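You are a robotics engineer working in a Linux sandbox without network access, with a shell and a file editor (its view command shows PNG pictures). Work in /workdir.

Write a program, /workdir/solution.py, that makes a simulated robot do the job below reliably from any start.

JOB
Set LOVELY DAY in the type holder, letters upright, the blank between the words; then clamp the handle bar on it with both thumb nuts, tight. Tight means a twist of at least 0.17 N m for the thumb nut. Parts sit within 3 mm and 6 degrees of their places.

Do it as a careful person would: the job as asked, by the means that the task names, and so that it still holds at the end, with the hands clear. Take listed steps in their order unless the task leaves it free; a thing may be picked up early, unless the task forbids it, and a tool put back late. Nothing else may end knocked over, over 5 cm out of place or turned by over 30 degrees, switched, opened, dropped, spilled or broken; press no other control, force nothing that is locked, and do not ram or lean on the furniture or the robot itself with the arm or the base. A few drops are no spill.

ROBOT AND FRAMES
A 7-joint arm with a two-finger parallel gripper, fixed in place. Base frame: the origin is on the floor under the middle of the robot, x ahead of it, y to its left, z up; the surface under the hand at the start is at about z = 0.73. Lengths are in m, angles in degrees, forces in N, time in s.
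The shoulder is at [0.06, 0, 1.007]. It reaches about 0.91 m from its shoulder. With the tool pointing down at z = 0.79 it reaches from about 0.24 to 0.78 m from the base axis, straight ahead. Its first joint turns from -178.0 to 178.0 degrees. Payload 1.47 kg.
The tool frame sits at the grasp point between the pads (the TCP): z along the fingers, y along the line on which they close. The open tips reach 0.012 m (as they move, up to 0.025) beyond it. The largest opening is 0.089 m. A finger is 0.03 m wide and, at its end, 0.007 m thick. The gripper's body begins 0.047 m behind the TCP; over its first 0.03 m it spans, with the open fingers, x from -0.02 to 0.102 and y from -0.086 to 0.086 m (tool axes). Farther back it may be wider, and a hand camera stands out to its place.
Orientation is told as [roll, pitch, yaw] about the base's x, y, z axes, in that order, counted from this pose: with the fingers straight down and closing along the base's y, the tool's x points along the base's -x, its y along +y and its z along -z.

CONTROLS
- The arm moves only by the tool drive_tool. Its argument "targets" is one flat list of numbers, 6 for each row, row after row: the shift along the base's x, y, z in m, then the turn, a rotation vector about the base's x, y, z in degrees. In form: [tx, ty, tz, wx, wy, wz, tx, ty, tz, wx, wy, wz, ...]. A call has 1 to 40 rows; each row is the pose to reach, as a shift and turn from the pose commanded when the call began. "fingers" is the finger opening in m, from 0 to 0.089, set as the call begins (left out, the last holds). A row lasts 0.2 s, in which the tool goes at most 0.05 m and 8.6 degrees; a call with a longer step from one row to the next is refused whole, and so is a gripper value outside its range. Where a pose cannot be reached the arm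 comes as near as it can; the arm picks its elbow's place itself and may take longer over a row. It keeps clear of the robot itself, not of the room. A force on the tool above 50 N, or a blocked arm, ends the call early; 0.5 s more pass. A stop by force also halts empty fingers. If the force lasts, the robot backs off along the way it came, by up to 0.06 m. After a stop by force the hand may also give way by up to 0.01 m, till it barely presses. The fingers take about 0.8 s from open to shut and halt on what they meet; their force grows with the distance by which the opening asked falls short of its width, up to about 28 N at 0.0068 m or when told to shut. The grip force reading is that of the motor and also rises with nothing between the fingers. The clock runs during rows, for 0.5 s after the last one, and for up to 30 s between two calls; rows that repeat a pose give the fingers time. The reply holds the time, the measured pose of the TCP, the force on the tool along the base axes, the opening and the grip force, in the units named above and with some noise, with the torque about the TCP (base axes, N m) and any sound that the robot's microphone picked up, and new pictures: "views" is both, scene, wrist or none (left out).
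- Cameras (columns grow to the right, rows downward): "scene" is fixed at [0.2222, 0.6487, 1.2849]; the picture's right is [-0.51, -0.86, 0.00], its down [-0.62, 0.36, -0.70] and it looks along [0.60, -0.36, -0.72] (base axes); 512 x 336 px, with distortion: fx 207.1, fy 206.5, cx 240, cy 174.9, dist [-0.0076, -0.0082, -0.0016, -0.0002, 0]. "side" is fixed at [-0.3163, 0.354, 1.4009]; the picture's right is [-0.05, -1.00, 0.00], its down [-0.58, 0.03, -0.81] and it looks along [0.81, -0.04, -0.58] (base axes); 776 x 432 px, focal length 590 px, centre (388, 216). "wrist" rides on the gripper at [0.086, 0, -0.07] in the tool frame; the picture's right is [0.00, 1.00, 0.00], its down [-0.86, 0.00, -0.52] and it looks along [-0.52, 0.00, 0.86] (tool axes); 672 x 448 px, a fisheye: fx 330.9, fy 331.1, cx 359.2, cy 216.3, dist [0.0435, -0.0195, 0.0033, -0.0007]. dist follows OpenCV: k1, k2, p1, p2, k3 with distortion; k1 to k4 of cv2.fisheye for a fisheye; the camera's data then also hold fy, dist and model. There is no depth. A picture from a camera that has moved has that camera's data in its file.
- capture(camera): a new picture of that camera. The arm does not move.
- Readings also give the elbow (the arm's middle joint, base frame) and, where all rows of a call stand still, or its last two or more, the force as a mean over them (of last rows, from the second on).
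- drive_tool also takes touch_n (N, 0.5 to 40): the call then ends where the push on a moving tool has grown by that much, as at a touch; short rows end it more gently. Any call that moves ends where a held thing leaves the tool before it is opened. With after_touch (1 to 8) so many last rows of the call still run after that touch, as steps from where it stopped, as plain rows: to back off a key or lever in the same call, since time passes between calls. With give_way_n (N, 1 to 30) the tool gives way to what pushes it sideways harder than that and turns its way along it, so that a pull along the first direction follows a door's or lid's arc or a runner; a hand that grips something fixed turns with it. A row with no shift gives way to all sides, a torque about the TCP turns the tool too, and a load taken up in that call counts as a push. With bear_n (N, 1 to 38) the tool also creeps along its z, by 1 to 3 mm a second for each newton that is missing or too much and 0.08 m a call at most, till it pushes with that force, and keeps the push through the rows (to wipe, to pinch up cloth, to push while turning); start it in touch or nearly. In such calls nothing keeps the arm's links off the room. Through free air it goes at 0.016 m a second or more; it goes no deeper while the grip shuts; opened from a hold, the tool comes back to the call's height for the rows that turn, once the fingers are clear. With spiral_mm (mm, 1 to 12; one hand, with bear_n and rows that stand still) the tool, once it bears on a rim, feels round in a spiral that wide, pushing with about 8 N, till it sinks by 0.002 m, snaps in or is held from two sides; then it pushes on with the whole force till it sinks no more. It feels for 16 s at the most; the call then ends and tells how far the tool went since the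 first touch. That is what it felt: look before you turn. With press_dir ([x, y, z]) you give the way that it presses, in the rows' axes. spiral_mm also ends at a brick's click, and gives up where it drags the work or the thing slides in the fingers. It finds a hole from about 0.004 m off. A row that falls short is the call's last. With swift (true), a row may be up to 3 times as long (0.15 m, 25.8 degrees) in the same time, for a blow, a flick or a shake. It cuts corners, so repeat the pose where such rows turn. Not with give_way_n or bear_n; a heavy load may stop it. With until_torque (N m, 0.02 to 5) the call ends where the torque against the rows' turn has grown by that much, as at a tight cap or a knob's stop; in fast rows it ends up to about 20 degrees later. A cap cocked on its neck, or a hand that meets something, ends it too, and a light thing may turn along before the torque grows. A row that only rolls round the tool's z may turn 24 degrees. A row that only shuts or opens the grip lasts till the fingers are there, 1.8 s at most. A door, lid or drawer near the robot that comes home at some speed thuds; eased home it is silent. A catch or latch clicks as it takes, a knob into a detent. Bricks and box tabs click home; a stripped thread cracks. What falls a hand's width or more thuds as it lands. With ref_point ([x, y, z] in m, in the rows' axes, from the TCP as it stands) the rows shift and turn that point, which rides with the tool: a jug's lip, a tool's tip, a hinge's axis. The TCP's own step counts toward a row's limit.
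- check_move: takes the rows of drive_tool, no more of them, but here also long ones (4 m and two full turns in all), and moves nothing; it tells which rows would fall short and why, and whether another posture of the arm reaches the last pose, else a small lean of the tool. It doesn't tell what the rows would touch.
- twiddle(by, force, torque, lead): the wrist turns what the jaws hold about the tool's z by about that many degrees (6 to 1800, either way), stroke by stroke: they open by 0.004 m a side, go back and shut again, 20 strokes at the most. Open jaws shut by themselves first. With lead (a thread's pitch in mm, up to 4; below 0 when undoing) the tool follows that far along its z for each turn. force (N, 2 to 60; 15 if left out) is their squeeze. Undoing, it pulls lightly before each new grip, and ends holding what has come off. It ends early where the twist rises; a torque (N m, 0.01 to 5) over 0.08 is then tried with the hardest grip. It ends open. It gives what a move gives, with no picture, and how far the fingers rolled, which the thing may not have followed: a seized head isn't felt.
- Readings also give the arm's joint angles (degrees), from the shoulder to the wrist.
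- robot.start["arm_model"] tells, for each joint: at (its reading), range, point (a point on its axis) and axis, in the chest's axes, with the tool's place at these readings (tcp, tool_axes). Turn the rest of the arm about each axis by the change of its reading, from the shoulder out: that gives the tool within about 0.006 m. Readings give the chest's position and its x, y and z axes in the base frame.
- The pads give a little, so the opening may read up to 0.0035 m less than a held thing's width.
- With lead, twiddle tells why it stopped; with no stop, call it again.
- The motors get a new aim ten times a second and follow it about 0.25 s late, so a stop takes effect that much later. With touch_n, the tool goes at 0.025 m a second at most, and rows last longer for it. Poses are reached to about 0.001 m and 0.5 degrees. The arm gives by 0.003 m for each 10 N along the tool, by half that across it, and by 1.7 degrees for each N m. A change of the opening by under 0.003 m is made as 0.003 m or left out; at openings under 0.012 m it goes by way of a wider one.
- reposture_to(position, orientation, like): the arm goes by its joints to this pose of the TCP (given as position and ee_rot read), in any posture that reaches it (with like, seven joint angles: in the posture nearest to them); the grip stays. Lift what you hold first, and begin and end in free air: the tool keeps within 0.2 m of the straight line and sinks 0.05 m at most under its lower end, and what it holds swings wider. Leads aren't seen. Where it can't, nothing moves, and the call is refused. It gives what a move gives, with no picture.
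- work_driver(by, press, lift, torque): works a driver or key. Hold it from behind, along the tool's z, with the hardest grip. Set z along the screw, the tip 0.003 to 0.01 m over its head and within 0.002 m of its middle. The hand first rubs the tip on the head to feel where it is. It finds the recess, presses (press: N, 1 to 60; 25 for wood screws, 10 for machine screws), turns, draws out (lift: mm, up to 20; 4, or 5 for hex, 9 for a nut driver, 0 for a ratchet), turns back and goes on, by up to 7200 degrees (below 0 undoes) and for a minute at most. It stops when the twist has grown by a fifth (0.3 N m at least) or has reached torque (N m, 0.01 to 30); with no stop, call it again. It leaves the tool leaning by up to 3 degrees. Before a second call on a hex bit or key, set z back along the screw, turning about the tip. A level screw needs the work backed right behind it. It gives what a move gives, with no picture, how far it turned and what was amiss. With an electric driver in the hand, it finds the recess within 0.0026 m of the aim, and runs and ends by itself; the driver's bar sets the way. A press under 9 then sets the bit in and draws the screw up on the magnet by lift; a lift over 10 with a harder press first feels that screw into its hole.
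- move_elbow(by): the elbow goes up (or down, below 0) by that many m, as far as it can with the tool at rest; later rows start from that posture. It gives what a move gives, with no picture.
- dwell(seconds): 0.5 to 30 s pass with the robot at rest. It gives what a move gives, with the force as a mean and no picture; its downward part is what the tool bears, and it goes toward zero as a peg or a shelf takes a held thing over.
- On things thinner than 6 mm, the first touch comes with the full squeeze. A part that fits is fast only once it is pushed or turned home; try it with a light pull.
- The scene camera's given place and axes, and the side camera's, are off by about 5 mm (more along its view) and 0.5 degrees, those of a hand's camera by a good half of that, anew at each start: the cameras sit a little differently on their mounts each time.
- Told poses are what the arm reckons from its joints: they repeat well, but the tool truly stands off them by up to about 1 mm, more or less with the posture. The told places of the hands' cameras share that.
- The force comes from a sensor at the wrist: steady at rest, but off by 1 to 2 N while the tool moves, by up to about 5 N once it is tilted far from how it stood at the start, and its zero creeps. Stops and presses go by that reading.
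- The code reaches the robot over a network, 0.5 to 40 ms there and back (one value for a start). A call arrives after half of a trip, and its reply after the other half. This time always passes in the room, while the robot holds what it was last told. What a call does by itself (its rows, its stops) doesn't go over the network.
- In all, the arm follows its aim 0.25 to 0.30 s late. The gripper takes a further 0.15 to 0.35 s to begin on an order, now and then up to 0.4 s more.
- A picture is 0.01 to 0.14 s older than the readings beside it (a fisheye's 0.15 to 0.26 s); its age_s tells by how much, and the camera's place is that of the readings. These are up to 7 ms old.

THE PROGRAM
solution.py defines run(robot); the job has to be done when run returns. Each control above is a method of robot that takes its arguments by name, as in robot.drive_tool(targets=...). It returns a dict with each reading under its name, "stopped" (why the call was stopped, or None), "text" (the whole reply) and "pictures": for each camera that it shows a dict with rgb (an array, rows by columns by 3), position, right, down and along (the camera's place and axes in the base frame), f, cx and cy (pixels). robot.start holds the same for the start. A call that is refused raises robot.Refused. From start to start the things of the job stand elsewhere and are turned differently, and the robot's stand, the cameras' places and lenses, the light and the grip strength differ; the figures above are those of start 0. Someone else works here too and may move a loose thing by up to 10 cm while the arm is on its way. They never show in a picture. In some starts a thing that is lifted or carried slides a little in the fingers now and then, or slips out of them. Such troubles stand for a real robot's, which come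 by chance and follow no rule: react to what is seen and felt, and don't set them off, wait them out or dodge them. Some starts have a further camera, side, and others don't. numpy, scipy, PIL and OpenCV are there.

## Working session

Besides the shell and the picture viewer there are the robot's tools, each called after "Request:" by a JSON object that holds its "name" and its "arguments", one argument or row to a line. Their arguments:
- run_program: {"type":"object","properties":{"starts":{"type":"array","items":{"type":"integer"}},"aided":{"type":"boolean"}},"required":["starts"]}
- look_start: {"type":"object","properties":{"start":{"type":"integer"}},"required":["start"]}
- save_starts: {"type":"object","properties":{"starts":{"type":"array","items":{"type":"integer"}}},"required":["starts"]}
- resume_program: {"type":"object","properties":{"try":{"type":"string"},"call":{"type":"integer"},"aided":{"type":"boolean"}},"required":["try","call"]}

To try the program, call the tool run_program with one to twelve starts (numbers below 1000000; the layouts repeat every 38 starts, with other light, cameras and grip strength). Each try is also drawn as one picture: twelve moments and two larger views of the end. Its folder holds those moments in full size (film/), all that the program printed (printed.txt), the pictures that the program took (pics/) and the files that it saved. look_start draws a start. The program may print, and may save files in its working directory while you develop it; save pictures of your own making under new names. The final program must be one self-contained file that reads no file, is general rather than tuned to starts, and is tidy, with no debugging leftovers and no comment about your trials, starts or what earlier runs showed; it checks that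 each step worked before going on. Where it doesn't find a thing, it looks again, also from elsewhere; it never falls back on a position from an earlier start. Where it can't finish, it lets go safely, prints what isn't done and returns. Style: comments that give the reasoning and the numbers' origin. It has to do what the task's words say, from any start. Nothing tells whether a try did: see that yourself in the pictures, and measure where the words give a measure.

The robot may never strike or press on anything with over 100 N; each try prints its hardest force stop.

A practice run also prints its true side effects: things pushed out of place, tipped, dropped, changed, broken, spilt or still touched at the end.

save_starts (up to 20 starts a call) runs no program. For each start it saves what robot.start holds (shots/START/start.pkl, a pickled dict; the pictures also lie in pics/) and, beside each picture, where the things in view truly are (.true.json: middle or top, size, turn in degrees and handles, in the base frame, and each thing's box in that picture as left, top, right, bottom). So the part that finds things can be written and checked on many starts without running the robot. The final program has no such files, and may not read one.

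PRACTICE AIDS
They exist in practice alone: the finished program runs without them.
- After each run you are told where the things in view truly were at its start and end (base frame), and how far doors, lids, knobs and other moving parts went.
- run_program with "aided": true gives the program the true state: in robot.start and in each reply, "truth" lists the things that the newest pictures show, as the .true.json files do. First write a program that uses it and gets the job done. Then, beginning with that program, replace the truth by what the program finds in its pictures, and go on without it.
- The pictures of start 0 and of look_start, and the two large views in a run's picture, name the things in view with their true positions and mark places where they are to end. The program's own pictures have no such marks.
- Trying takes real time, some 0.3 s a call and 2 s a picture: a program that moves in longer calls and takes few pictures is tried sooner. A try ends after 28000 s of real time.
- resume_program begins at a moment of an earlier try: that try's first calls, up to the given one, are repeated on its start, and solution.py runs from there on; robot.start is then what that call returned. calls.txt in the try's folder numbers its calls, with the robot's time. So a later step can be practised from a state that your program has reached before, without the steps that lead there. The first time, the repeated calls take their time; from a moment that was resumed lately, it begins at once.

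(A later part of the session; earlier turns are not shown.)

```bash
cd /workdir; sed -n 1,420p solution.py
```

```text
"""Set LOVELY DAY in the type holder and clamp the handle bar on it with both thumb nuts.

The hand camera surveys the table and models of the parts are fitted to its pictures. Every grasp and
every path is checked against those models and the wall before it is driven. Every step is checked by
sight or by feel, and after a mishap the table is surveyed anew.

Lengths are in m unless marked mm, angles in degrees. A pose is a 4 x 4 matrix.
"""
import functools
import itertools
from collections import Counter, namedtuple

import cv2
import numpy as np
from scipy import ndimage
from scipy.optimize import least_squares
from scipy.spatial.transform import Rotation

WORDS = "LOVELY DAY"
MM = 1e-3
TABLE = 0.73                    # height of the table's top, as told
X, Y, Z = np.eye(3)


class Trouble(Exception):
    """A step went otherwise than planned, so what is known about the table may be out of date."""


# ---------------------------------------------------------------- geometry

def spin(axis, degrees):
    """Rotation matrices about axis 0, 1 or 2, for one angle or an array of them."""
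    a = np.radians(degrees)
    i, j = (axis + 1) % 3, (axis + 2) % 3
    r = np.zeros(np.shape(a) + (3, 3))
    r[..., axis, axis] = 1
    r[..., i, i] = r[..., j, j] = np.cos(a)
    r[..., j, i], r[..., i, j] = np.sin(a), -np.sin(a)
    return r


def pose(at=(0, 0, 0), axes=np.eye(3)):
    t = np.eye(4)
    t[:3, :3], t[:3, 3] = axes, at
    return t


def turned(axis, degrees):
    return pose(axes=spin(axis, degrees))


def raised(t, by):
    return pose(by * Z) @ t


def about(point, degrees):
    """A turn about the vertical through a point."""
    return pose(point, spin(2, degrees)) @ pose(-point)


def levelled(t):
    """The pose turned about its own z until its y is level."""
    return t @ turned(2, heading(t[2, :2]))


def carry(t, points):
    return np.asarray(points) @ t[:3, :3].T + t[:3, 3]


def heading(vector):
    return np.degrees(np.arctan2(vector[1], vector[0]))


def wrap(degrees):
    return (degrees + 180) % 360 - 180


def unit(v):
    return v / (np.linalg.norm(v, axis=-1, keepdims=True) + 1e-12)


def apart(a, b):
    """Distance between the origins of two poses."""
    return np.linalg.norm(a[:3, 3] - b[:3, 3])


def turn_between(a, b):
    """Rotation vector, in base axes, that takes pose a to pose b."""
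    return Rotation.from_matrix(b[:3, :3] @ a[:3, :3].T).as_rotvec(degrees=True)


def lattice(xs, ys, z=0.0):
    """Points of a level grid, rows by columns by 3."""
    x, y = np.meshgrid(xs, ys)
    return np.dstack([x, y, np.full(x.shape, z)])


inverse = np.linalg.inv


def boxes(*spans):
    """Boxes from (x0, x1, y0, y1, z0, z1) in mm, each as the map that stretches the cube of +-1 onto it."""
    spans = np.reshape(spans, (-1, 3, 2)) * MM
    return np.array([pose(s.mean(1), np.diag(np.ptp(s, axis=1) / 2)) for s in spans]).reshape(-1, 4, 4)


def extent(solids, direction):
    """How far some boxes reach along a direction."""
    along = direction @ solids[:, :3]
    return (along[:, 3] + abs(along[:, :3]).sum(1)).max()


def clearance(a, b):
    """Least gap between two sets of boxes, by separating axes: never more than the true gap."""
    if not len(a) or not len(b):
        return np.inf
    a, b = np.broadcast_arrays(a[:, None, :3].swapaxes(2, 3), b[None, :, :3].swapaxes(2, 3))
    edges = np.concatenate([a[:, :, :3], b[:, :, :3]], 2)
    crossed = np.cross(a[:, :, [0, 0, 0, 1, 1, 1, 2, 2, 2]], b[:, :, [0, 1, 2] * 3])
    axes = unit(np.concatenate([edges, crossed + 1e-10], 2))        # parallel edges give no axis: any one will do
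    between = abs(axes @ (a[:, :, 3] - b[:, :, 3])[..., None])[..., 0]
    return (between - abs(axes @ edges.swapaxes(2, 3)).sum(3)).max(2).min()


# ---------------------------------------------------------------- pictures

def materials(rgb):
    """Masks of the materials, by log colour ratios. They count from the dull red of the table, which takes
    out the camera's cast and exposure; the limits lie midway between the values measured on the parts."""
    r, g, b = np.log(rgb + 2).transpose(2, 0, 1)
    reddish = (r - g > 0.17) & (b - g > -0.5 * (r - g)) & (b < r - 0.1) & (g > np.median(g) - 0.7)
    light, red, blue = (v - np.median(v[reddish] if reddish.any() else v) for v in (g, r - g, b - g))
    return {"table": (red > -0.17) & (abs(blue) < 0.1),
            "bare": (red > -0.08) & (red < 0.1) & (abs(blue) < 0.06),      # table beyond all doubt
            "slate": (red < -0.36) & (blue > 0.06) & (light < 0.45),
            "brown": (red < -0.12) & (blue < -0.03) & (blue > -0.2),
            "wood": (blue < -0.2) & (blue > -0.58),
            "brass": blue < -0.58,
            "rubber": (red > 0.14) & (blue > -0.2),
            "white": (red < -0.25) & (abs(blue) < 0.15) & (light > 0.2)}


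class Picture:
    """A picture with its camera. The lens follows OpenCV's models; the tiny tangential terms are left out."""

    def __init__(self, data, hand=boxes()):
        self.hand = hand                    # boxes round the hand and what it held, which hide what is behind
        axes = Rotation.from_matrix(np.transpose([data["right"], data["down"], data["along"]])).as_matrix()
        self.told = self.eye = pose(data["position"], axes)
        self.focus = np.array([data["f"], data.get("fy", data["f"])])
        self.centre = np.array([data["cx"], data["cy"]])
        self.fisheye = data.get("model") == "fisheye"
        self.bend = list(data.get("dist", [0, 0]))[:4 if self.fisheye else 2]

        rgb = np.asarray(data["rgb"], np.float32)
        self.size = np.array(rgb.shape[1::-1])
        self.ink = rgb[..., 1:].mean(2)     # without red, a label's red underline is as dark as its letter
        soft = cv2.GaussianBlur(rgb, (0, 0), 0.8)
        self.blue = np.log(soft[..., 2] + 2)
        self.masks = materials(soft)
        across, down = (cv2.Sobel(soft, cv2.CV_32F, *d) / 8 / np.median(soft) for d in ((1, 0), (0, 1)))
        self.edges = np.dstack([(down * down).sum(2), -2 * (across * down).sum(2), (across * across).sum(2)])

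    def project(self, points):
        """Pixel coordinates of points in the base frame; far outside for what the lens cannot see."""
        p = np.float32((points - self.eye[:3, 3]) @ self.eye[:3, :3])
        aside = np.hypot(p[..., 0], p[..., 1]) + 1e-9
        angle = np.arctan2(aside, p[..., 2])
        r = angle if self.fisheye else np.tan(np.minimum(angle, 1.1))
        r = np.where(angle < 1.03, r * np.polyval(self.bend[::-1] + [1], r * r), 9)
        return p[..., :2] * (r / aside)[..., None] * self.focus + self.centre

    def sample(self, layer, points):
        """A layer of this picture at points in the base frame; zero outside the picture."""
        return lookup(layer, self.project(points))

    def sees(self, points, solids=boxes()):
        """Which points are in the picture and hidden neither by the hand nor by some boxes."""
        seen = (abs(self.project(points) - self.size / 2) < self.size / 2 - 3).all(-1)
        for box in inverse(np.concatenate([self.hand, solids])):
            eye = carry(box, self.eye[:3, 3])
            ray = carry(box, points[seen]) - eye
            enters, leaves = ((-np.sign(ray) - eye) / ray).max(1), ((np.sign(ray) - eye) / ray).min(1)
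            seen[seen] = (enters < 0) | (enters > np.minimum(leaves, 1))
        return seen

    def outline(self, points):
        """The pixels within the convex outline of some points, with a rim of two."""
        uv = np.int32(np.clip(self.project(points), -2000, 2000).round()).reshape(-1, 2)
        mask = cv2.fillConvexPoly(np.zeros(self.size[::-1], np.uint8), cv2.convexHull(uv), 1)
        return cv2.dilate(mask, np.ones((5, 5))) > 0

    def detail(self, points):
        """Pixels to the mm at some points."""
        return self.focus[0] * MM / np.linalg.norm(points - self.eye[:3, 3], axis=-1)


def lookup(layer, uv):
    flat = np.float32(uv).reshape(-1, 2)
    rows = np.resize(flat, (len(flat) // 1024 + 1, 1024, 2))        # remap wants a picture of moderate sides
    values = cv2.remap(np.float32(layer), rows, None, cv2.INTER_LINEAR)
    return values.reshape(-1, *layer.shape[2:])[:len(flat)].reshape(uv.shape[:-1] + layer.shape[2:])


def masks_of(pictures, *materials):
    return [np.any([picture.masks[material] for material in materials], 0) for picture in pictures]


def vote(pictures, masks, points, solids=boxes(), says=None):
    """How far the pictures agree that each point lies on a mask; near pictures count for much more."""
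    yes = total = np.zeros(points.shape[:-1])
    for picture, mask in zip(pictures, masks):
        weight = picture.sees(points, solids) * np.minimum(picture.detail(points), 1.5) ** 3
        weight = weight * says(picture, points) if says else weight
        yes, total = yes + weight * picture.sample(mask, points), total + weight
    return yes / (total + 0.3)


def fit_oblong(grid, votes, length, width):
    """The pose of the oblong (mm) that the votes on a level grid fill best, and how much better than its rim."""
    along = (grid[0, 1] - grid[0, 0]) / MM
    step = np.linalg.norm(along)
    reach = int(np.hypot(length, width) / 2 / step) + 7
    offsets = lattice(*[np.arange(-reach, reach + 1) * step] * 2)
    fits = []
    for angle in range(0, 180, 3):
        outside = (abs(offsets @ spin(2, angle))[..., :2] - [length / 2, width / 2]).max(2) / step
        inside, rim = outside < 0, (outside > 1.5) & (outside < 6)
        share = cv2.filter2D(votes, -1, inside / inside.sum() - rim / rim.sum(), borderType=cv2.BORDER_CONSTANT)
        fits.append((pose(grid.reshape(-1, 3)[share.argmax()], spin(2, heading(along) + angle)), share.max()))
    return max(fits, key=lambda fit: fit[1])


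# ---------------------------------------------------------------- the arm

DOWN = pose(axes=np.diag([-1.0, 1, -1]))    # the tool's axes at roll = pitch = yaw = 0
TIPS = 25 * MM                              # the nearly shut tips reach this far beyond the TCP, as told
WIDE = 0.089                                # largest opening, as told


@functools.lru_cache(256)
def hand_boxes(opening, shut=None):
    """Boxes round the hand in the tool frame, measured in pictures and by touch.

    With shut, they take in the room that the fingers sweep on their way to that width.
    """
    w, inner = opening / MM / 2, (shut or opening) / MM / 2
    tip, rib, root = (15.5, 7, 5, 25), (9, 12.5, 5, 18), (15.5, 13, -25, 5)
    fingers = [(-wide, wide, *sorted((s * inner, s * (w + thick))), back, front)
               for s in (1, -1) for wide, thick, back, front in (tip, rib, root)]
    links, knuckles = w + 33, 57 + 0.66 * w
    return boxes(*fingers, (-18, 18, -links, links, -47, -22), (-22, 22, -knuckles, knuckles, -85, -45),
                 (-38, 38, -50, 50, -150, -65), (-55, 0, -16, 16, -125, -74),     # body and its junction box
                 (68, 100, -15, 15, -95, -60), (30, 108, -15, 15, -120, -82),     # camera and its stalk
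                 (-52, 52, -52, 52, -290, -150))                                  # wrist


def steps_between(first, last, most):
    """Even steps from some joint angles to others, in which no joint turns by more than so many degrees."""
    return np.linspace(first, last, int(abs(np.subtract(last, first)).max() / most) + 2)[1:]


class Kinematics:
    """The arm's joints turn about z, y, z, y, z, y, z, and the first three meet in the shoulder."""

    def __init__(self, start):
        model = start["arm_model"]
        back, points = np.eye(4), []        # undo the joints one by one to get the links at zero angles
        for angle, point, axis in zip(model["at"], model["point"], model["axis"]):
            point, axis = carry(back, point), unit(back[:3, :3] @ axis)
            undo = Rotation.from_rotvec(-angle * axis, degrees=True).as_matrix()
            back = pose(point, undo) @ pose(-point) @ back
            points.append(point)
        self.shoulder = points[1] + start["chest position"]
        links = np.diff([points[1], points[3], points[5], carry(back, model["tcp"])], axis=0) * [1, 0, 1]
        self.upper, self.fore, self.hand = links
        self.limits = np.array(model["range"])

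    def forward(self, q):
        """The tool's pose and the places of elbow and wrist at joint angles q."""
        r = spin(2, q[0]) @ spin(1, q[1]) @ spin(2, q[2])
        elbow = self.shoulder + r @ self.upper
        r = r @ spin(1, q[3])
        wrist = elbow + r @ self.fore
        r = r @ spin(2, q[4]) @ spin(1, q[5])
        return pose(wrist + r @ self.hand, r @ spin(2, q[6] + 180)), elbow, wrist

    def postures(self, tool):
        """All joint angles that give a pose: with the last joint chosen, the others follow in closed form."""
        q7 = np.arange(*self.limits[6], 0.5)
        r6 = tool[:3, :3] @ spin(2, -q7 - 180)
        reach = tool[:3, 3] - r6 @ self.hand - self.shoulder
        upper, fore = np.linalg.norm(self.upper), np.linalg.norm(self.fore)
        bend = ((reach ** 2).sum(1) - upper ** 2 - fore ** 2) / (2 * upper * fore)
        q4 = np.degrees(np.arccos(np.clip(bend, -1, 1))) + heading(self.upper[::-2]) - heading(self.fore[::-2])
        in_fore = spin(1, -q4) @ self.upper + self.fore
        in_hand = np.einsum("nji,nj->ni", r6, reach)
        lean = in_fore[:, 2] / np.hypot(in_hand[:, 0], in_hand[:, 2])
        real = (abs(bend) < 1) & (abs(lean) < 1)
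        q7, r6, reach, q4, in_fore, in_hand, lean = (v[real] for v in (q7, r6, reach, q4, in_fore, in_hand, lean))
        found = []
        for wrist_side, shoulder_side in itertools.product((1, -1), repeat=2):
            q6 = wrap(np.degrees(np.arctan2(-in_hand[:, 0], in_hand[:, 2]) + wrist_side * np.arccos(lean)))
            r5 = r6 @ spin(1, -q6)
            q5 = -heading(np.einsum("nji,nj->in", r5, reach) * in_fore[:, 0])
            r3 = r5 @ spin(2, -q5) @ spin(1, -q4)
            q1 = heading(shoulder_side * r3[:, :, 2].T)
            q2 = shoulder_side * np.degrees(np.arccos(np.clip(r3[:, 2, 2], -1, 1)))
            q3 = heading(shoulder_side * (r3[:, 2] * [-1, 1, 0]).T)
            found.append(np.c_[q1, q2, q3, q4, q5, q6, q7])
        return np.vstack(found)

    def solve(self, tool, like=None):
        """The plainest posture for a pose (elbow up, joints off their stops) and its strain, or (None, inf).

        With like, the posture is the one nearest to those joint angles.
        """
        q = self.postures(tool)
        room = np.minimum(q - self.limits[:, 0], self.limits[:, 1] - q)
        swung = abs(wrap(q[:, 0] - heading(tool[:3, 3] - self.shoulder)))
        good = (room.min(1) > 5) & (abs(q[:, 2]) < 70) & (abs(q[:, 4]) < 110) & (swung < 70) & (q[:, 3] > 30)
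        # A mast stands on a rear corner of the stand: the arm is neither to swing round to it nor to lean back on it.
        good &= (abs(q[:, 0]) < 107) & (abs(heading(tool[:3, 3] - self.shoulder)) < 107) & (q[:, 1] > -37)
        if not good.any():
            return None, np.inf
        q, room = q[good], room[good]
        strain = (q[:, 4] / 60) ** 2 + (q[:, 2] / 30) ** 2 + (np.maximum(0, 2 - room / 10) ** 2).sum(1)
        best = np.argmin(strain if like is None else ((q - like) ** 2).sum(1))
        return tuple(q[best]), strain[best]


class Arm:
    """Drives the robot, and keeps the hand and what it holds clear of the scene on the way."""

    def __init__(self, robot, scene):
        self.robot, self.scene = robot, scene
        self.kinematics = Kinematics(robot.start)
        self.note(robot.start)
        self.aim = self.at                  # the pose last commanded, from which rows count
        self.load = boxes()                 # what is held, in the tool frame
        self.knocks = 0                     # how often something stood in a way that was thought to be free

    def note(self, reply):
        self.reply = reply
        self.at = pose(reply["position"], Rotation.from_euler("xyz", reply["ee_rot"], degrees=True).as_matrix()) @ DOWN
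        self.force = np.array(reply.get("mean force", reply["contact_force"]))
        self.width = reply["width"]

    def drive(self, poses, **options):
        """One row to each pose. Tells whether the last one was reached."""
        rows = [np.r_[t[:3, 3] - self.aim[:3, 3], turn_between(self.aim, t)] for t in poses]
        self.note(self.robot.drive_tool(targets=np.ravel(rows).tolist(), **options))
        self.aim = self.at if self.reply["stopped"] else poses[-1]
        return not self.reply["stopped"] and apart(self.at, poses[-1]) < 4 * MM

    def line(self, goal, step=0.04, **options):
        """Straight to a pose, within the limits of 0.05 m and 8.6 degrees a row and 40 rows a call."""
        shift, turn = goal[:3, 3] - self.aim[:3, 3], turn_between(self.aim, goal)
        rows = int(min(39, max(np.linalg.norm(shift) / step, np.linalg.norm(turn) / 8))) + 1
        return self.drive([pose(self.aim[:3, 3] + k * shift,
                                Rotation.from_rotvec(k * turn, degrees=True).as_matrix() @ self.aim[:3, :3])
                           for k in np.arange(1, rows + 1) / rows], **options)

    def fingers(self, opening):
        self.drive([self.aim], fingers=opening)

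    def picture(self):
        """A wrist picture after some still rows: the arm settles late, and a picture is older than its readings."""
        self.drive([self.aim] * 4, views="wrist")
        return Picture(self.reply["pictures"]["wrist"], self.at @ hand_boxes(self.width))

    def body(self, q, opening):
        """Boxes round the hand, the wrist and the forearm at joint angles q."""
        tool, elbow, wrist = self.kinematics.forward(q)
        knots = [pose(wrist + k * (elbow - wrist), 0.05 * np.eye(3)) for k in (0, 0.3)]
        return np.concatenate([tool @ hand_boxes(opening), knots])

    def above(self, tool, load):
        """A pose lifted until the hand and its load are in free air."""
        lowest = -extent(tool @ np.concatenate([hand_boxes(0.03), load]), -Z)
        return raised(tool, max(0, self.scene.sky - lowest))

    def porch(self, tool):
        """The pose drawn back until 40 mm from the wall: moves by the joints are too rough for less."""
        solids = tool @ np.concatenate([hand_boxes(self.width), self.load])
        lacking = 40 * MM - clearance(solids, self.scene.wall)
        return pose(-lacking * self.scene.table[:3, 1]) @ tool if lacking > 5 * MM else tool

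    def way_is_clear(self, first, last):
        """Follows the straight way through joint space in steps of 4 degrees."""
        solids = self.scene.solids()
        for q in steps_between(first, last, 4)[:-1]:
            moving = np.concatenate([self.body(q, self.width), self.kinematics.forward(q)[0] @ self.load])
            if (-extent(moving, -Z) < self.scene.sky - 6 * MM or clearance(moving, solids) < 6 * MM
                    or clearance(moving, self.scene.wall) < 22 * MM):
                return False
        return True

    def open_air(self, tool):
        """A waypoint for a pose: the fingers straight down, over the table, well in from the wall and its ends."""
        table = self.scene.table
        foot, along = carry(inverse(table), [self.kinematics.shoulder, tool[:3, 3]])[:, 0]
        return pose(carry(table, (foot + 0.6 * (along - foot), -0.07, 0.17)), spin(2, heading(tool[:3, 1]) - 90)) @ DOWN

    def travel(self, goal):
        """From free air to a pose in free air, by as few stops as give a clear way. False if there is none."""
        leave, arrive = self.porch(self.aim), self.porch(goal)
        last = self.kinematics.solve(arrive)[0]
        if not last:
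            return False
        if apart(leave, self.aim) > 0:
            self.line(leave)
        stops = ([(raised(leave, up), self.reply["joint angles"]) for up in (0.03, 0.08)]
                 + [(raised(self.open_air(end), up), None) for end in (leave, arrive) for up in (0, 0.1)]
                 + [(raised(arrive, up), last) for up in (0.08, 0.03)])
        stops = list(filter(None, (self.kinematics.solve(tool, like)[0] for tool, like in stops)))
        is_clear, refusals = functools.lru_cache(None)(self.way_is_clear), 0
        for route in ([*via, last] for count in range(5) for via in itertools.combinations(stops, count)):
            if refusals < 3 and all(map(is_clear, [tuple(self.reply["joint angles"]), *route], route)):
                try:
```

```bash
cd /workdir; sed -n 420,800p solution.py
```

```text
                try:
                    for q in route:
                        self.swing(q)
                except self.robot.Refused:
                    refusals += 1
                    continue
                if apart(arrive, goal) > 0 and not self.line(goal, touch_n=10):
                    self.line(arrive)
                    raise Trouble("the hand was held up near the wall")
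                return True
        return False

    def swing(self, last):
        """Straight through joint space, in legs of at most 45 degrees.

        On a longer leg the robot may choose a way of its own, which has not been checked against the wall.
        """
        for q in steps_between(self.reply["joint angles"], last, 45):
            tool = self.kinematics.forward(q)[0]
            angles = Rotation.from_matrix((tool @ DOWN)[:3, :3]).as_euler("xyz", degrees=True)
            self.note(self.robot.reposture_to(position=tool[:3, 3].tolist(), orientation=angles.tolist(),
                                              like=q.tolist()))
            if self.reply["stopped"] or apart(self.at, tool) > 10 * MM:
                why = (self.reply["stopped"] or "the arm was held up on its way").split(";")[0]
                self.aim, self.knocks = self.at, self.knocks + ("held thing" not in why)
                raise Trouble(why)
            self.aim = tool


# ---------------------------------------------------------------- the table and the wall

HALF = np.array([542, 210]) * MM            # half the length and half the width of the table's top, measured


def table_grid(table, step, height, margin=0.0):
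    x, y = HALF + margin
    return carry(table, lattice(np.arange(-x, x, step), np.arange(-y, y, step), height))


def find_table(pictures):
    """The pose of the table's top, with x along it and y toward the wall.

    It is the oblong of the table's size that the pictures agree on best, so it matters little if one of them
    misses an end or takes a door for the table. What none of them shows counts neither way.
    """
    masks = [mask - 0.4 for mask in masks_of(pictures, "table")]
    grid = lattice(*[np.arange(-1.2, 1.2, 10 * MM)] * 2, TABLE)
    rough, share = fit_oblong(grid, vote(pictures, masks, grid), *(2 * HALF / MM))
    if share < 0.05:
        raise Trouble("the table is not in sight")
    rough = rough @ turned(2, 180 * (rough[:3, 1] @ rough[:3, 3] < 0))
    votes = vote(pictures, masks, table_grid(rough, 2 * MM, 0, 0.08))

    def contrast(poses):
        """How much more table there is on lines just inside the edge than on lines just outside it."""
        total = 0
        for out in (-18, -8, -4, -1.5, 1.5, 4, 8, 18):
            rim = spread_out(inverse(rough) @ poses, prism(oblong(*(2 * HALF / MM + 2 * out)), 0, 0, True)[:, :3])
            total -= np.sign(out) * lookup(votes, (rim[..., :2] + HALF + 0.08) / (2 * MM)).mean(1)
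        return total
    return climb(contrast, rough, [10, 10, 0, 0, 0, 1])[0]


class Scene:
    """What is known to stand where."""

    def __init__(self):
        self.things = []

    def set_table(self, table, wall_gap):
        self.table = table
        x, y = HALF / MM
        y += wall_gap / MM
        # Higher up, the wall carries a light switch. What stands beyond the table's ends is not known.
        self.wall = table @ boxes((-2000, 2000, y, y + 200, -100, 1000), (-2000, 2000, y - 20, y, 330, 1000))
        self.furniture = table @ boxes((-2000, 2000, -2000, 2000, -200, 0), (x + 100, 2000, -500, y, 0, 250),
                                       (-2000, -x - 100, -500, y, 0, 250))

    def all(self, *kinds):
        return [thing for thing in self.things if thing.kind in kinds]

    @property
    def sky(self):
        """The height from which on the air is free: 15 mm over the tallest thing, or over the 55 mm of the bar."""
        return max([TABLE + 55 * MM] + [extent(thing.solids, Z) for thing in self.things]) + 15 * MM

    def has_room(self, solids):
        """Whether some boxes lie over the table, well in from its edges."""
        solids = inverse(self.table) @ solids
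        return all(extent(solids, side * axis) < half - 25 * MM
                   for axis, half in zip((X, Y), HALF) for side in (1, -1))

    def solids(self, but=()):
        """Boxes round everything but the wall and some things; the table comes first."""
        return np.concatenate([self.furniture] + [t.solids for t in self.things if t not in but])


# ---------------------------------------------------------------- the parts
# Sizes are in mm, measured in pictures. A part's origin is its middle, or for the long parts the middle of its foot.

def edge(a, b, faces=(Z, -Z), radius=0):
    """An edge as rows of point, direction, the normals of the faces that meet in it, and a rod's radius."""
    a, b = np.multiply([a, b], MM)
    length = np.linalg.norm(b - a)
    count = int(np.sqrt(length / MM) * 1.2) + 1
    return np.array([[*(a + k * (b - a)), *unit(b - a), *faces[0], *faces[1], radius * MM]
                     for k in (np.arange(count) + 0.5) / count])


def prism(corners, foot, top, rim_only=False):
    """Edges of an upright prism, from its corners in counter-clockwise order."""
    corners = np.c_[corners, np.zeros(len(corners))]
    nexts = np.roll(corners, -1, 0)
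    out = unit(np.cross(nexts - corners, Z))
    edges = [edge(a + top * Z, b + top * Z, (Z, Z if rim_only else n)) for a, b, n in zip(corners, nexts, out)]
    if not rim_only:
        edges += [edge(a + foot * Z, b + foot * Z, (-Z, n)) for a, b, n in zip(corners, nexts, out)]
        if len(corners) == 4:
            edges += [edge(a + foot * Z, a + top * Z, n) for a, *n in zip(corners, out, np.roll(out, 1, 0))]
    return np.vstack(edges)


def oblong(length, width, x=0):
    return np.array([(-1, -1), (1, -1), (1, 1), (-1, 1)]) * [length / 2, width / 2] + [x, 0]


def circle(diameter, x=0, sides=16):
    return spin(2, np.arange(sides) * 360 / sides)[:, :2, 0] * diameter / 2 + [x, 0]


def rod(a, b, diameter):
    return np.vstack([edge(a, b, radius=side * diameter / 2) for side in (1, -1)])


def placed(where, edges):
    vectors = edges[:, :12].reshape(-1, 4, 3) @ where[:3, :3].T
    vectors[:, 0] += where[:3, 3]
    return np.c_[vectors.reshape(-1, 12), edges[:, 12]]


class Kind:
    """The first of the solids is the body. The others hide little: they are thin or, like the bar's plate, clear."""

    def __init__(self, name, solids, *edges):
        self.name, self.solids, self.edges = name, solids, np.vstack(edges)

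    def on_table(self, where):
        """A pose shifted up or down until the part rests on the table."""
        return raised(where, TABLE + extent(where @ self.solids, -Z))


ENDS = (-1, 1)
STUD = 119                                  # the studs stand this far from the holder's middle
TYPE_HEIGHT = 34.5                          # the top of a block that is seated in its pocket
MOUNTED = 35                                # height of the bar's plate when it lies on the letters
POCKETS = np.arange(-90, 91, 20)
TALL = 33.5                                 # a letter block: 30 of wood on 3.5 of rubber
LETTER = Kind("letter block", boxes((-8, 8, -10, 10, -TALL / 2, TALL / 2)),
              prism(oblong(16, 20), TALL / 2 - 30, TALL / 2))
BLANK = Kind("blank block", boxes((-8, 8, -10, 10, -15, 15)), prism(oblong(16, 20), -15, 15))
NUT = Kind("thumb nut", boxes((-12, 12, -12, 12, -3.2, 8.5), (-6, 6, -6, 6, -8.5, -3.2)),       # a wheel on a hub
           prism(circle(24.7), -3.2, 8.5), rod((0, 0, -3.2), (0, 0, 8.5), 24.7),
           prism(circle(6.8, sides=8), 0, 8.5, True), prism(circle(12, sides=8), -8.5, -8.5)[16:])
HOLDER = Kind("type holder",
              boxes((-132, 132, -26, 26, 0, 20.3), *[(e * STUD - 3, e * STUD + 3, -3, 3, 20, 52) for e in ENDS]),
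              prism(oblong(264, 52), 0, 20.3), *[prism(oblong(18.2, 22.2, x), 0, 20.3, True) for x in POCKETS],
              *[rod((e * STUD, 0, 22), (e * STUD, 0, 50), 6) for e in ENDS])
GRIP = pose((0, 0, 45.7 * MM))              # the middle of the bar's grip
BAR = Kind("handle bar",
           boxes((-51, 51, -9, 9, 37, 55), (-132, 132, -13, 13, 0, 8), (-103, 103, -3, 3, 8, 49)),
           prism(oblong(264, 26), 0, 7.5, True), rod((-51, 0, 45.7), (51, 0, 45.7), 18),
           placed(GRIP @ turned(1, 90), prism(circle(18, sides=8), -51, 51)),
           *[edges for e in ENDS for edges in (
               prism(circle(7.4, e * STUD, 8), 0, 7.5, True), rod((e * 53, 0, 45.7), (e * 92, 0, 45.7), 5),
               rod((e * 100, 0, 10), (e * 100, 0, 38), 5))])
REST = Kind("type rest", boxes((-80, 80, -85, 85, 0, 18)), prism(oblong(160, 170), 0, 18))
NUT_BLOCK = Kind("nut block",
                 boxes((-65, 65, -25, 25, 0, 12), *[(e * 35 - 3, e * 35 + 3, -3, 3, 12, 22) for e in ENDS]),
                 prism(oblong(130, 50), 0, 12))


class Thing:
    def __init__(self, kind, where, letter=None):
        self.kind, self.pose, self.letter = kind, where, letter

    @property
    def solids(self):
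        return self.pose @ self.kind.solids

    @property
    def at(self):
        return self.pose[:3, 3]

    @property
    def upright(self):
        return self.pose[2, 2] > np.cos(np.radians(6))

    @property
    def round(self):
        """Whether it is alike from all sides, as a nut is on either of its faces."""
        return self.kind is NUT and abs(self.pose[2, 2]) > 0.99


def bodies(things):
    return np.reshape([thing.solids[0] for thing in things], (-1, 4, 4))


def arc(x, y, rx, ry, first, last):
    return [(x + rx * c, y + ry * s) for c, s in spin(2, np.linspace(first, last, 16))[:, :2, 0]]


# The labels' type: height of the letter, width of its strokes, and the strokes, about the label's middle.
STROKES = {
    "L": (12, 2.3, [[(-2.9, 9), (-2.9, -4.05), (3.7, -4.05)]]),
    "O": (10.4, 1.8, [arc(0, 1.05, 3.9, 4.15, 0, 360)]),
    "V": (10.7, 2.1, [[(-4.4, 7.4), (0, -4), (4.4, 7.4)]]),
    "E": (10.7, 1.9, [[(3.5, 5.45), (-3.1, 5.45), (-3.1, -3.45), (3.7, -3.45)], [(-3.1, 1.1), (3.2, 1.1)]]),
    "Y": (10.7, 2.1, [[(-4.3, 7.4), (0, 0.6), (4.3, 7.4)], [(0, 0.6), (0, -6)]]),
    "D": (10, 1.9, [[(-0.2, 5.15), (-3.1, 5.15), (-3.1, -3.15)] + arc(-0.2, 1, 3.9, 4.15, -90, 90)]),
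    "A": (10.1, 2.0, [[(-4.3, -5), (0, 5.8), (4.3, -5)], [(-2.3, -0.7), (2.3, -0.7)]]),
}


def draw_label(height, stroke, lines):
    """The white label with its letter and the line under it, on a dark ground, at 10 pixels to the mm."""
    def pixels(points):
        return np.int32(np.round(np.add(points, 13) * 10))
    mm = np.arange(261) / 10 - 13
    ink = cv2.polylines(np.zeros((261, 261), np.uint8), [pixels(p) for p in lines], False, 1, int(stroke * 10))
    ink[abs(mm - 1) > height / 2] = 0
    cv2.rectangle(ink, pixels((-5.6, -7.9)), pixels((5.6, -6.9)), 1, -1)
    paper = np.outer(abs(mm) < 9.5, abs(mm) < 7.5)
    return cv2.GaussianBlur(np.float32(paper & (ink == 0)), (0, 0), 4.5)


LABELS = {letter: draw_label(*design) for letter, design in STROKES.items()}
FACE = lattice(np.linspace(-8.4, 8.4, 22), np.linspace(-10.2, 10.2, 27), TALL / 2).reshape(-1, 3) * MM


def pattern(values):
    """Values without their mean and scale: the dot product of two patterns is their correlation."""
    return unit(values - values.mean(-1, keepdims=True))


def label_pattern(letter, points):
    return pattern(lookup(LABELS[letter], points[..., :2] / (1.012 * MM) * 10 + 130))    # the print is 1.2 % larger


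# ---------------------------------------------------------------- fitting a part to pictures

def spread_out(poses, points):
    """Points of a part for each of many poses."""
    return points @ poses[:, :3, :3].swapaxes(1, 2) + poses[:, None, :3, 3]


def edge_match(edges, poses, picture):
    """For each pose, the mean contrast (0 to 1) across those edges of a part that face the camera."""
    point, along, face, other_face, radius = np.split(edges, [3, 6, 9, 12], axis=1)
    eye = np.einsum("kji,kj->ki", poses[:, :3, :3], picture.eye[:3, 3] - poses[:, :3, 3])
    view = eye[:, None] - point
    facing = np.maximum((view * face).sum(2), (view * other_face).sum(2)) > 0
    point = point + radius * unit(np.cross(along, view)) if radius.any() else point
    uv = picture.project(spread_out(poses, point))
    u, v = unit(picture.project(spread_out(poses, point + along * MM)) - uv).transpose(2, 0, 1)
    contrast = np.sqrt(abs((lookup(picture.edges, uv) * np.dstack([u * u, u * v, v * v])).sum(2)))
    contrast /= contrast + 0.15             # a glaring edge is not to outweigh all the faint ones
    return (contrast * facing).sum(1) / (facing.sum(1) + 1)


def label_match(letter, poses, picture):
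    return pattern(picture.sample(picture.ink, spread_out(poses, FACE))) @ label_pattern(letter, FACE)


def label_shows(where, picture, solids=boxes()):
    face = carry(where, np.c_[oblong(13, 17), np.full(4, TALL / 2 + 1)] * MM)
    return unit(picture.eye[:3, 3] - face[0]) @ where[:3, 2] > 0.4 and picture.sees(face, solids).all()


def climb(score, start, spread, axes=np.eye(3), rounds=12):
    """The best pose near start, and its score, by a random search that narrows round its best tries.

    The spread gives the doubt about the shifts along three axes (mm) and the turns about them.
    """
    def poses(steps):
        steps = steps * spread
        out = np.tile(start, (len(steps), 1, 1))
        out[:, :3, :3] = Rotation.from_rotvec(steps[:, 3:] @ axes.T, degrees=True).as_matrix() @ start[:3, :3]
        out[:, :3, 3] += steps[:, :3] @ axes.T * MM
        return out
    dice, mean, scatter = np.random.default_rng(0), np.zeros(6), np.eye(6)
    for _ in range(rounds):
        steps = dice.multivariate_normal(np.zeros(6), scatter, 16 * np.count_nonzero(spread))
        best = steps[np.argsort(-score(poses(mean + steps)))[:len(steps) // 6]]
        mean, scatter = mean + best.mean(0), 0.25 * scatter + 0.75 * best.T @ best / len(best)
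    found = poses(mean[None])
    return found[0], score(found)[0]


def matcher(thing, pictures, solids=boxes(), most=5):
    """A score for poses of a thing near its present one, from the pictures that show most of it."""
    views = []
    for picture in pictures:
        if thing.letter and label_shows(thing.pose, picture, solids):
            views.append((3 * picture.detail(thing.at), picture, None))
        else:
            seen = picture.sees(carry(thing.pose, thing.kind.edges[:, :3]), solids)
            views.append((seen.mean() * picture.detail(thing.at) * (seen.mean() > 0.15), picture, seen))
    views = [view for view in sorted(views, key=lambda view: -view[0])[:most] if view[0] > 0]

    def score(poses):
        total = np.zeros(len(poses))
        for weight, picture, seen in views:
            total += weight * (label_match(thing.letter, poses, picture) if seen is None
                               else edge_match(thing.kind.edges[seen], poses, picture))
        return total / (sum(view[0] for view in views) or 1)
    return score


# ---------------------------------------------------------------- finding the parts

def against_table(scene, picture, points):
    """Which points a picture shows in front of the table or the wall; the floor is coloured like wood and brass."""
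    eye = picture.eye[:3, 3]
    behind = carry(inverse(scene.table), eye + (points - eye) * ((TABLE - eye[2]) / (points[..., 2:] - eye[2])))
    return (abs(behind[..., 0]) < HALF[0]) & (behind[..., 1] > -HALF[1])


def sight_labels(picture, scene, holders):
    """The standing letter blocks in one picture: bright spots and the holder's pockets, matched with each letter."""
    grid = table_grid(scene.table, 2 * MM, TALL * MM, 0.02)
    blue = picture.sample(picture.blue, grid)
    bright = ndimage.gaussian_filter(blue, 3)
    spots = grid[(bright == ndimage.maximum_filter(bright, 7)) & (bright > ndimage.grey_opening(bright, 17) + 0.15)]
    spots = np.vstack([spots] + [carry(t.pose, lattice(POCKETS, [0], TALL)[0] * MM) for t in holders])
    spots = spots[picture.sees(spots) & (picture.detail(spots) > 1)]
    disc = lattice(np.arange(-12, 13), np.arange(-12, 13)).reshape(-1, 3) * MM
    disc = disc[np.linalg.norm(disc, axis=1) < 12 * MM]
    shifts = lattice(np.arange(-4, 5), np.arange(-4, 5)).reshape(-1, 1, 3) * MM
    turns = spin(2, np.arange(0, 360, 10))
    patterns = np.array([label_pattern(letter, disc @ turns) for letter in LABELS])
    found = []
    for spot in spots:
        likeness = patterns @ pattern(picture.sample(picture.ink, spot + shifts + disc)).T
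        letter, turn, shift = np.unravel_index(likeness.argmax(), likeness.shape)
        thing = Thing(LETTER, pose(spot + shifts[shift, 0] - TALL / 2 * MM * Z, turns[turn]), list(LABELS)[letter])
        if likeness.max() > 0.6 and label_shows(thing.pose, picture):
            thing.pose, match = climb(matcher(thing, [picture]), thing.pose, [0.5, 0.5, 0, 0, 0, 4], rounds=7)
            if match > 0.8:
                found.append((match, thing, picture))
    return found


def group_labels(pictures, scene, holders=()):
    """The sightings (thing, picture) of each standing letter block, the best one first."""
    groups = []
    sightings = [s for picture in pictures for s in sight_labels(picture, scene, holders)]
    for _, thing, picture in sorted(sightings, key=lambda s: -s[0]):
        near = [g for g in groups if apart(g[0][0].pose, thing.pose) < 15 * MM]
        if not near:
            groups.append([(thing, picture)])
        elif np.linalg.norm(turn_between(near[0][0][0].pose, thing.pose)) < 10:
            near[0].append((thing, picture))
    return groups


def calibrate(groups):
    """How the camera sits askew on its mount: the pose that makes all sightings of each label agree."""
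    def askew(x):
        return pose(x[:3] * MM, Rotation.from_rotvec(x[3:], degrees=True).as_matrix())

    def misfit(x):
        out = [x / [3, 3, 3, 0.3, 0.3, 0.3] * 0.2]          # the told doubts, against 0.2 mm for a sighting
        for sightings in groups:
            eyes = np.array([p.told @ askew(x) for _, p in sightings])
            rays = np.array([eye[:3, :3] @ carry(inverse(p.eye), t.at + TALL / 2 * MM * Z)
                             for eye, (t, p) in zip(eyes, sightings)])
            spots = eyes[:, :3, 3] + rays * ((TABLE + TALL * MM - eyes[:, 2, 3]) / rays[:, 2])[:, None]
            out.append((spots - spots.mean(0))[:, :2].ravel() / MM)
        return np.concatenate(out)
    return askew(least_squares(misfit, np.zeros(6), loss="soft_l1", f_scale=0.4).x)
```

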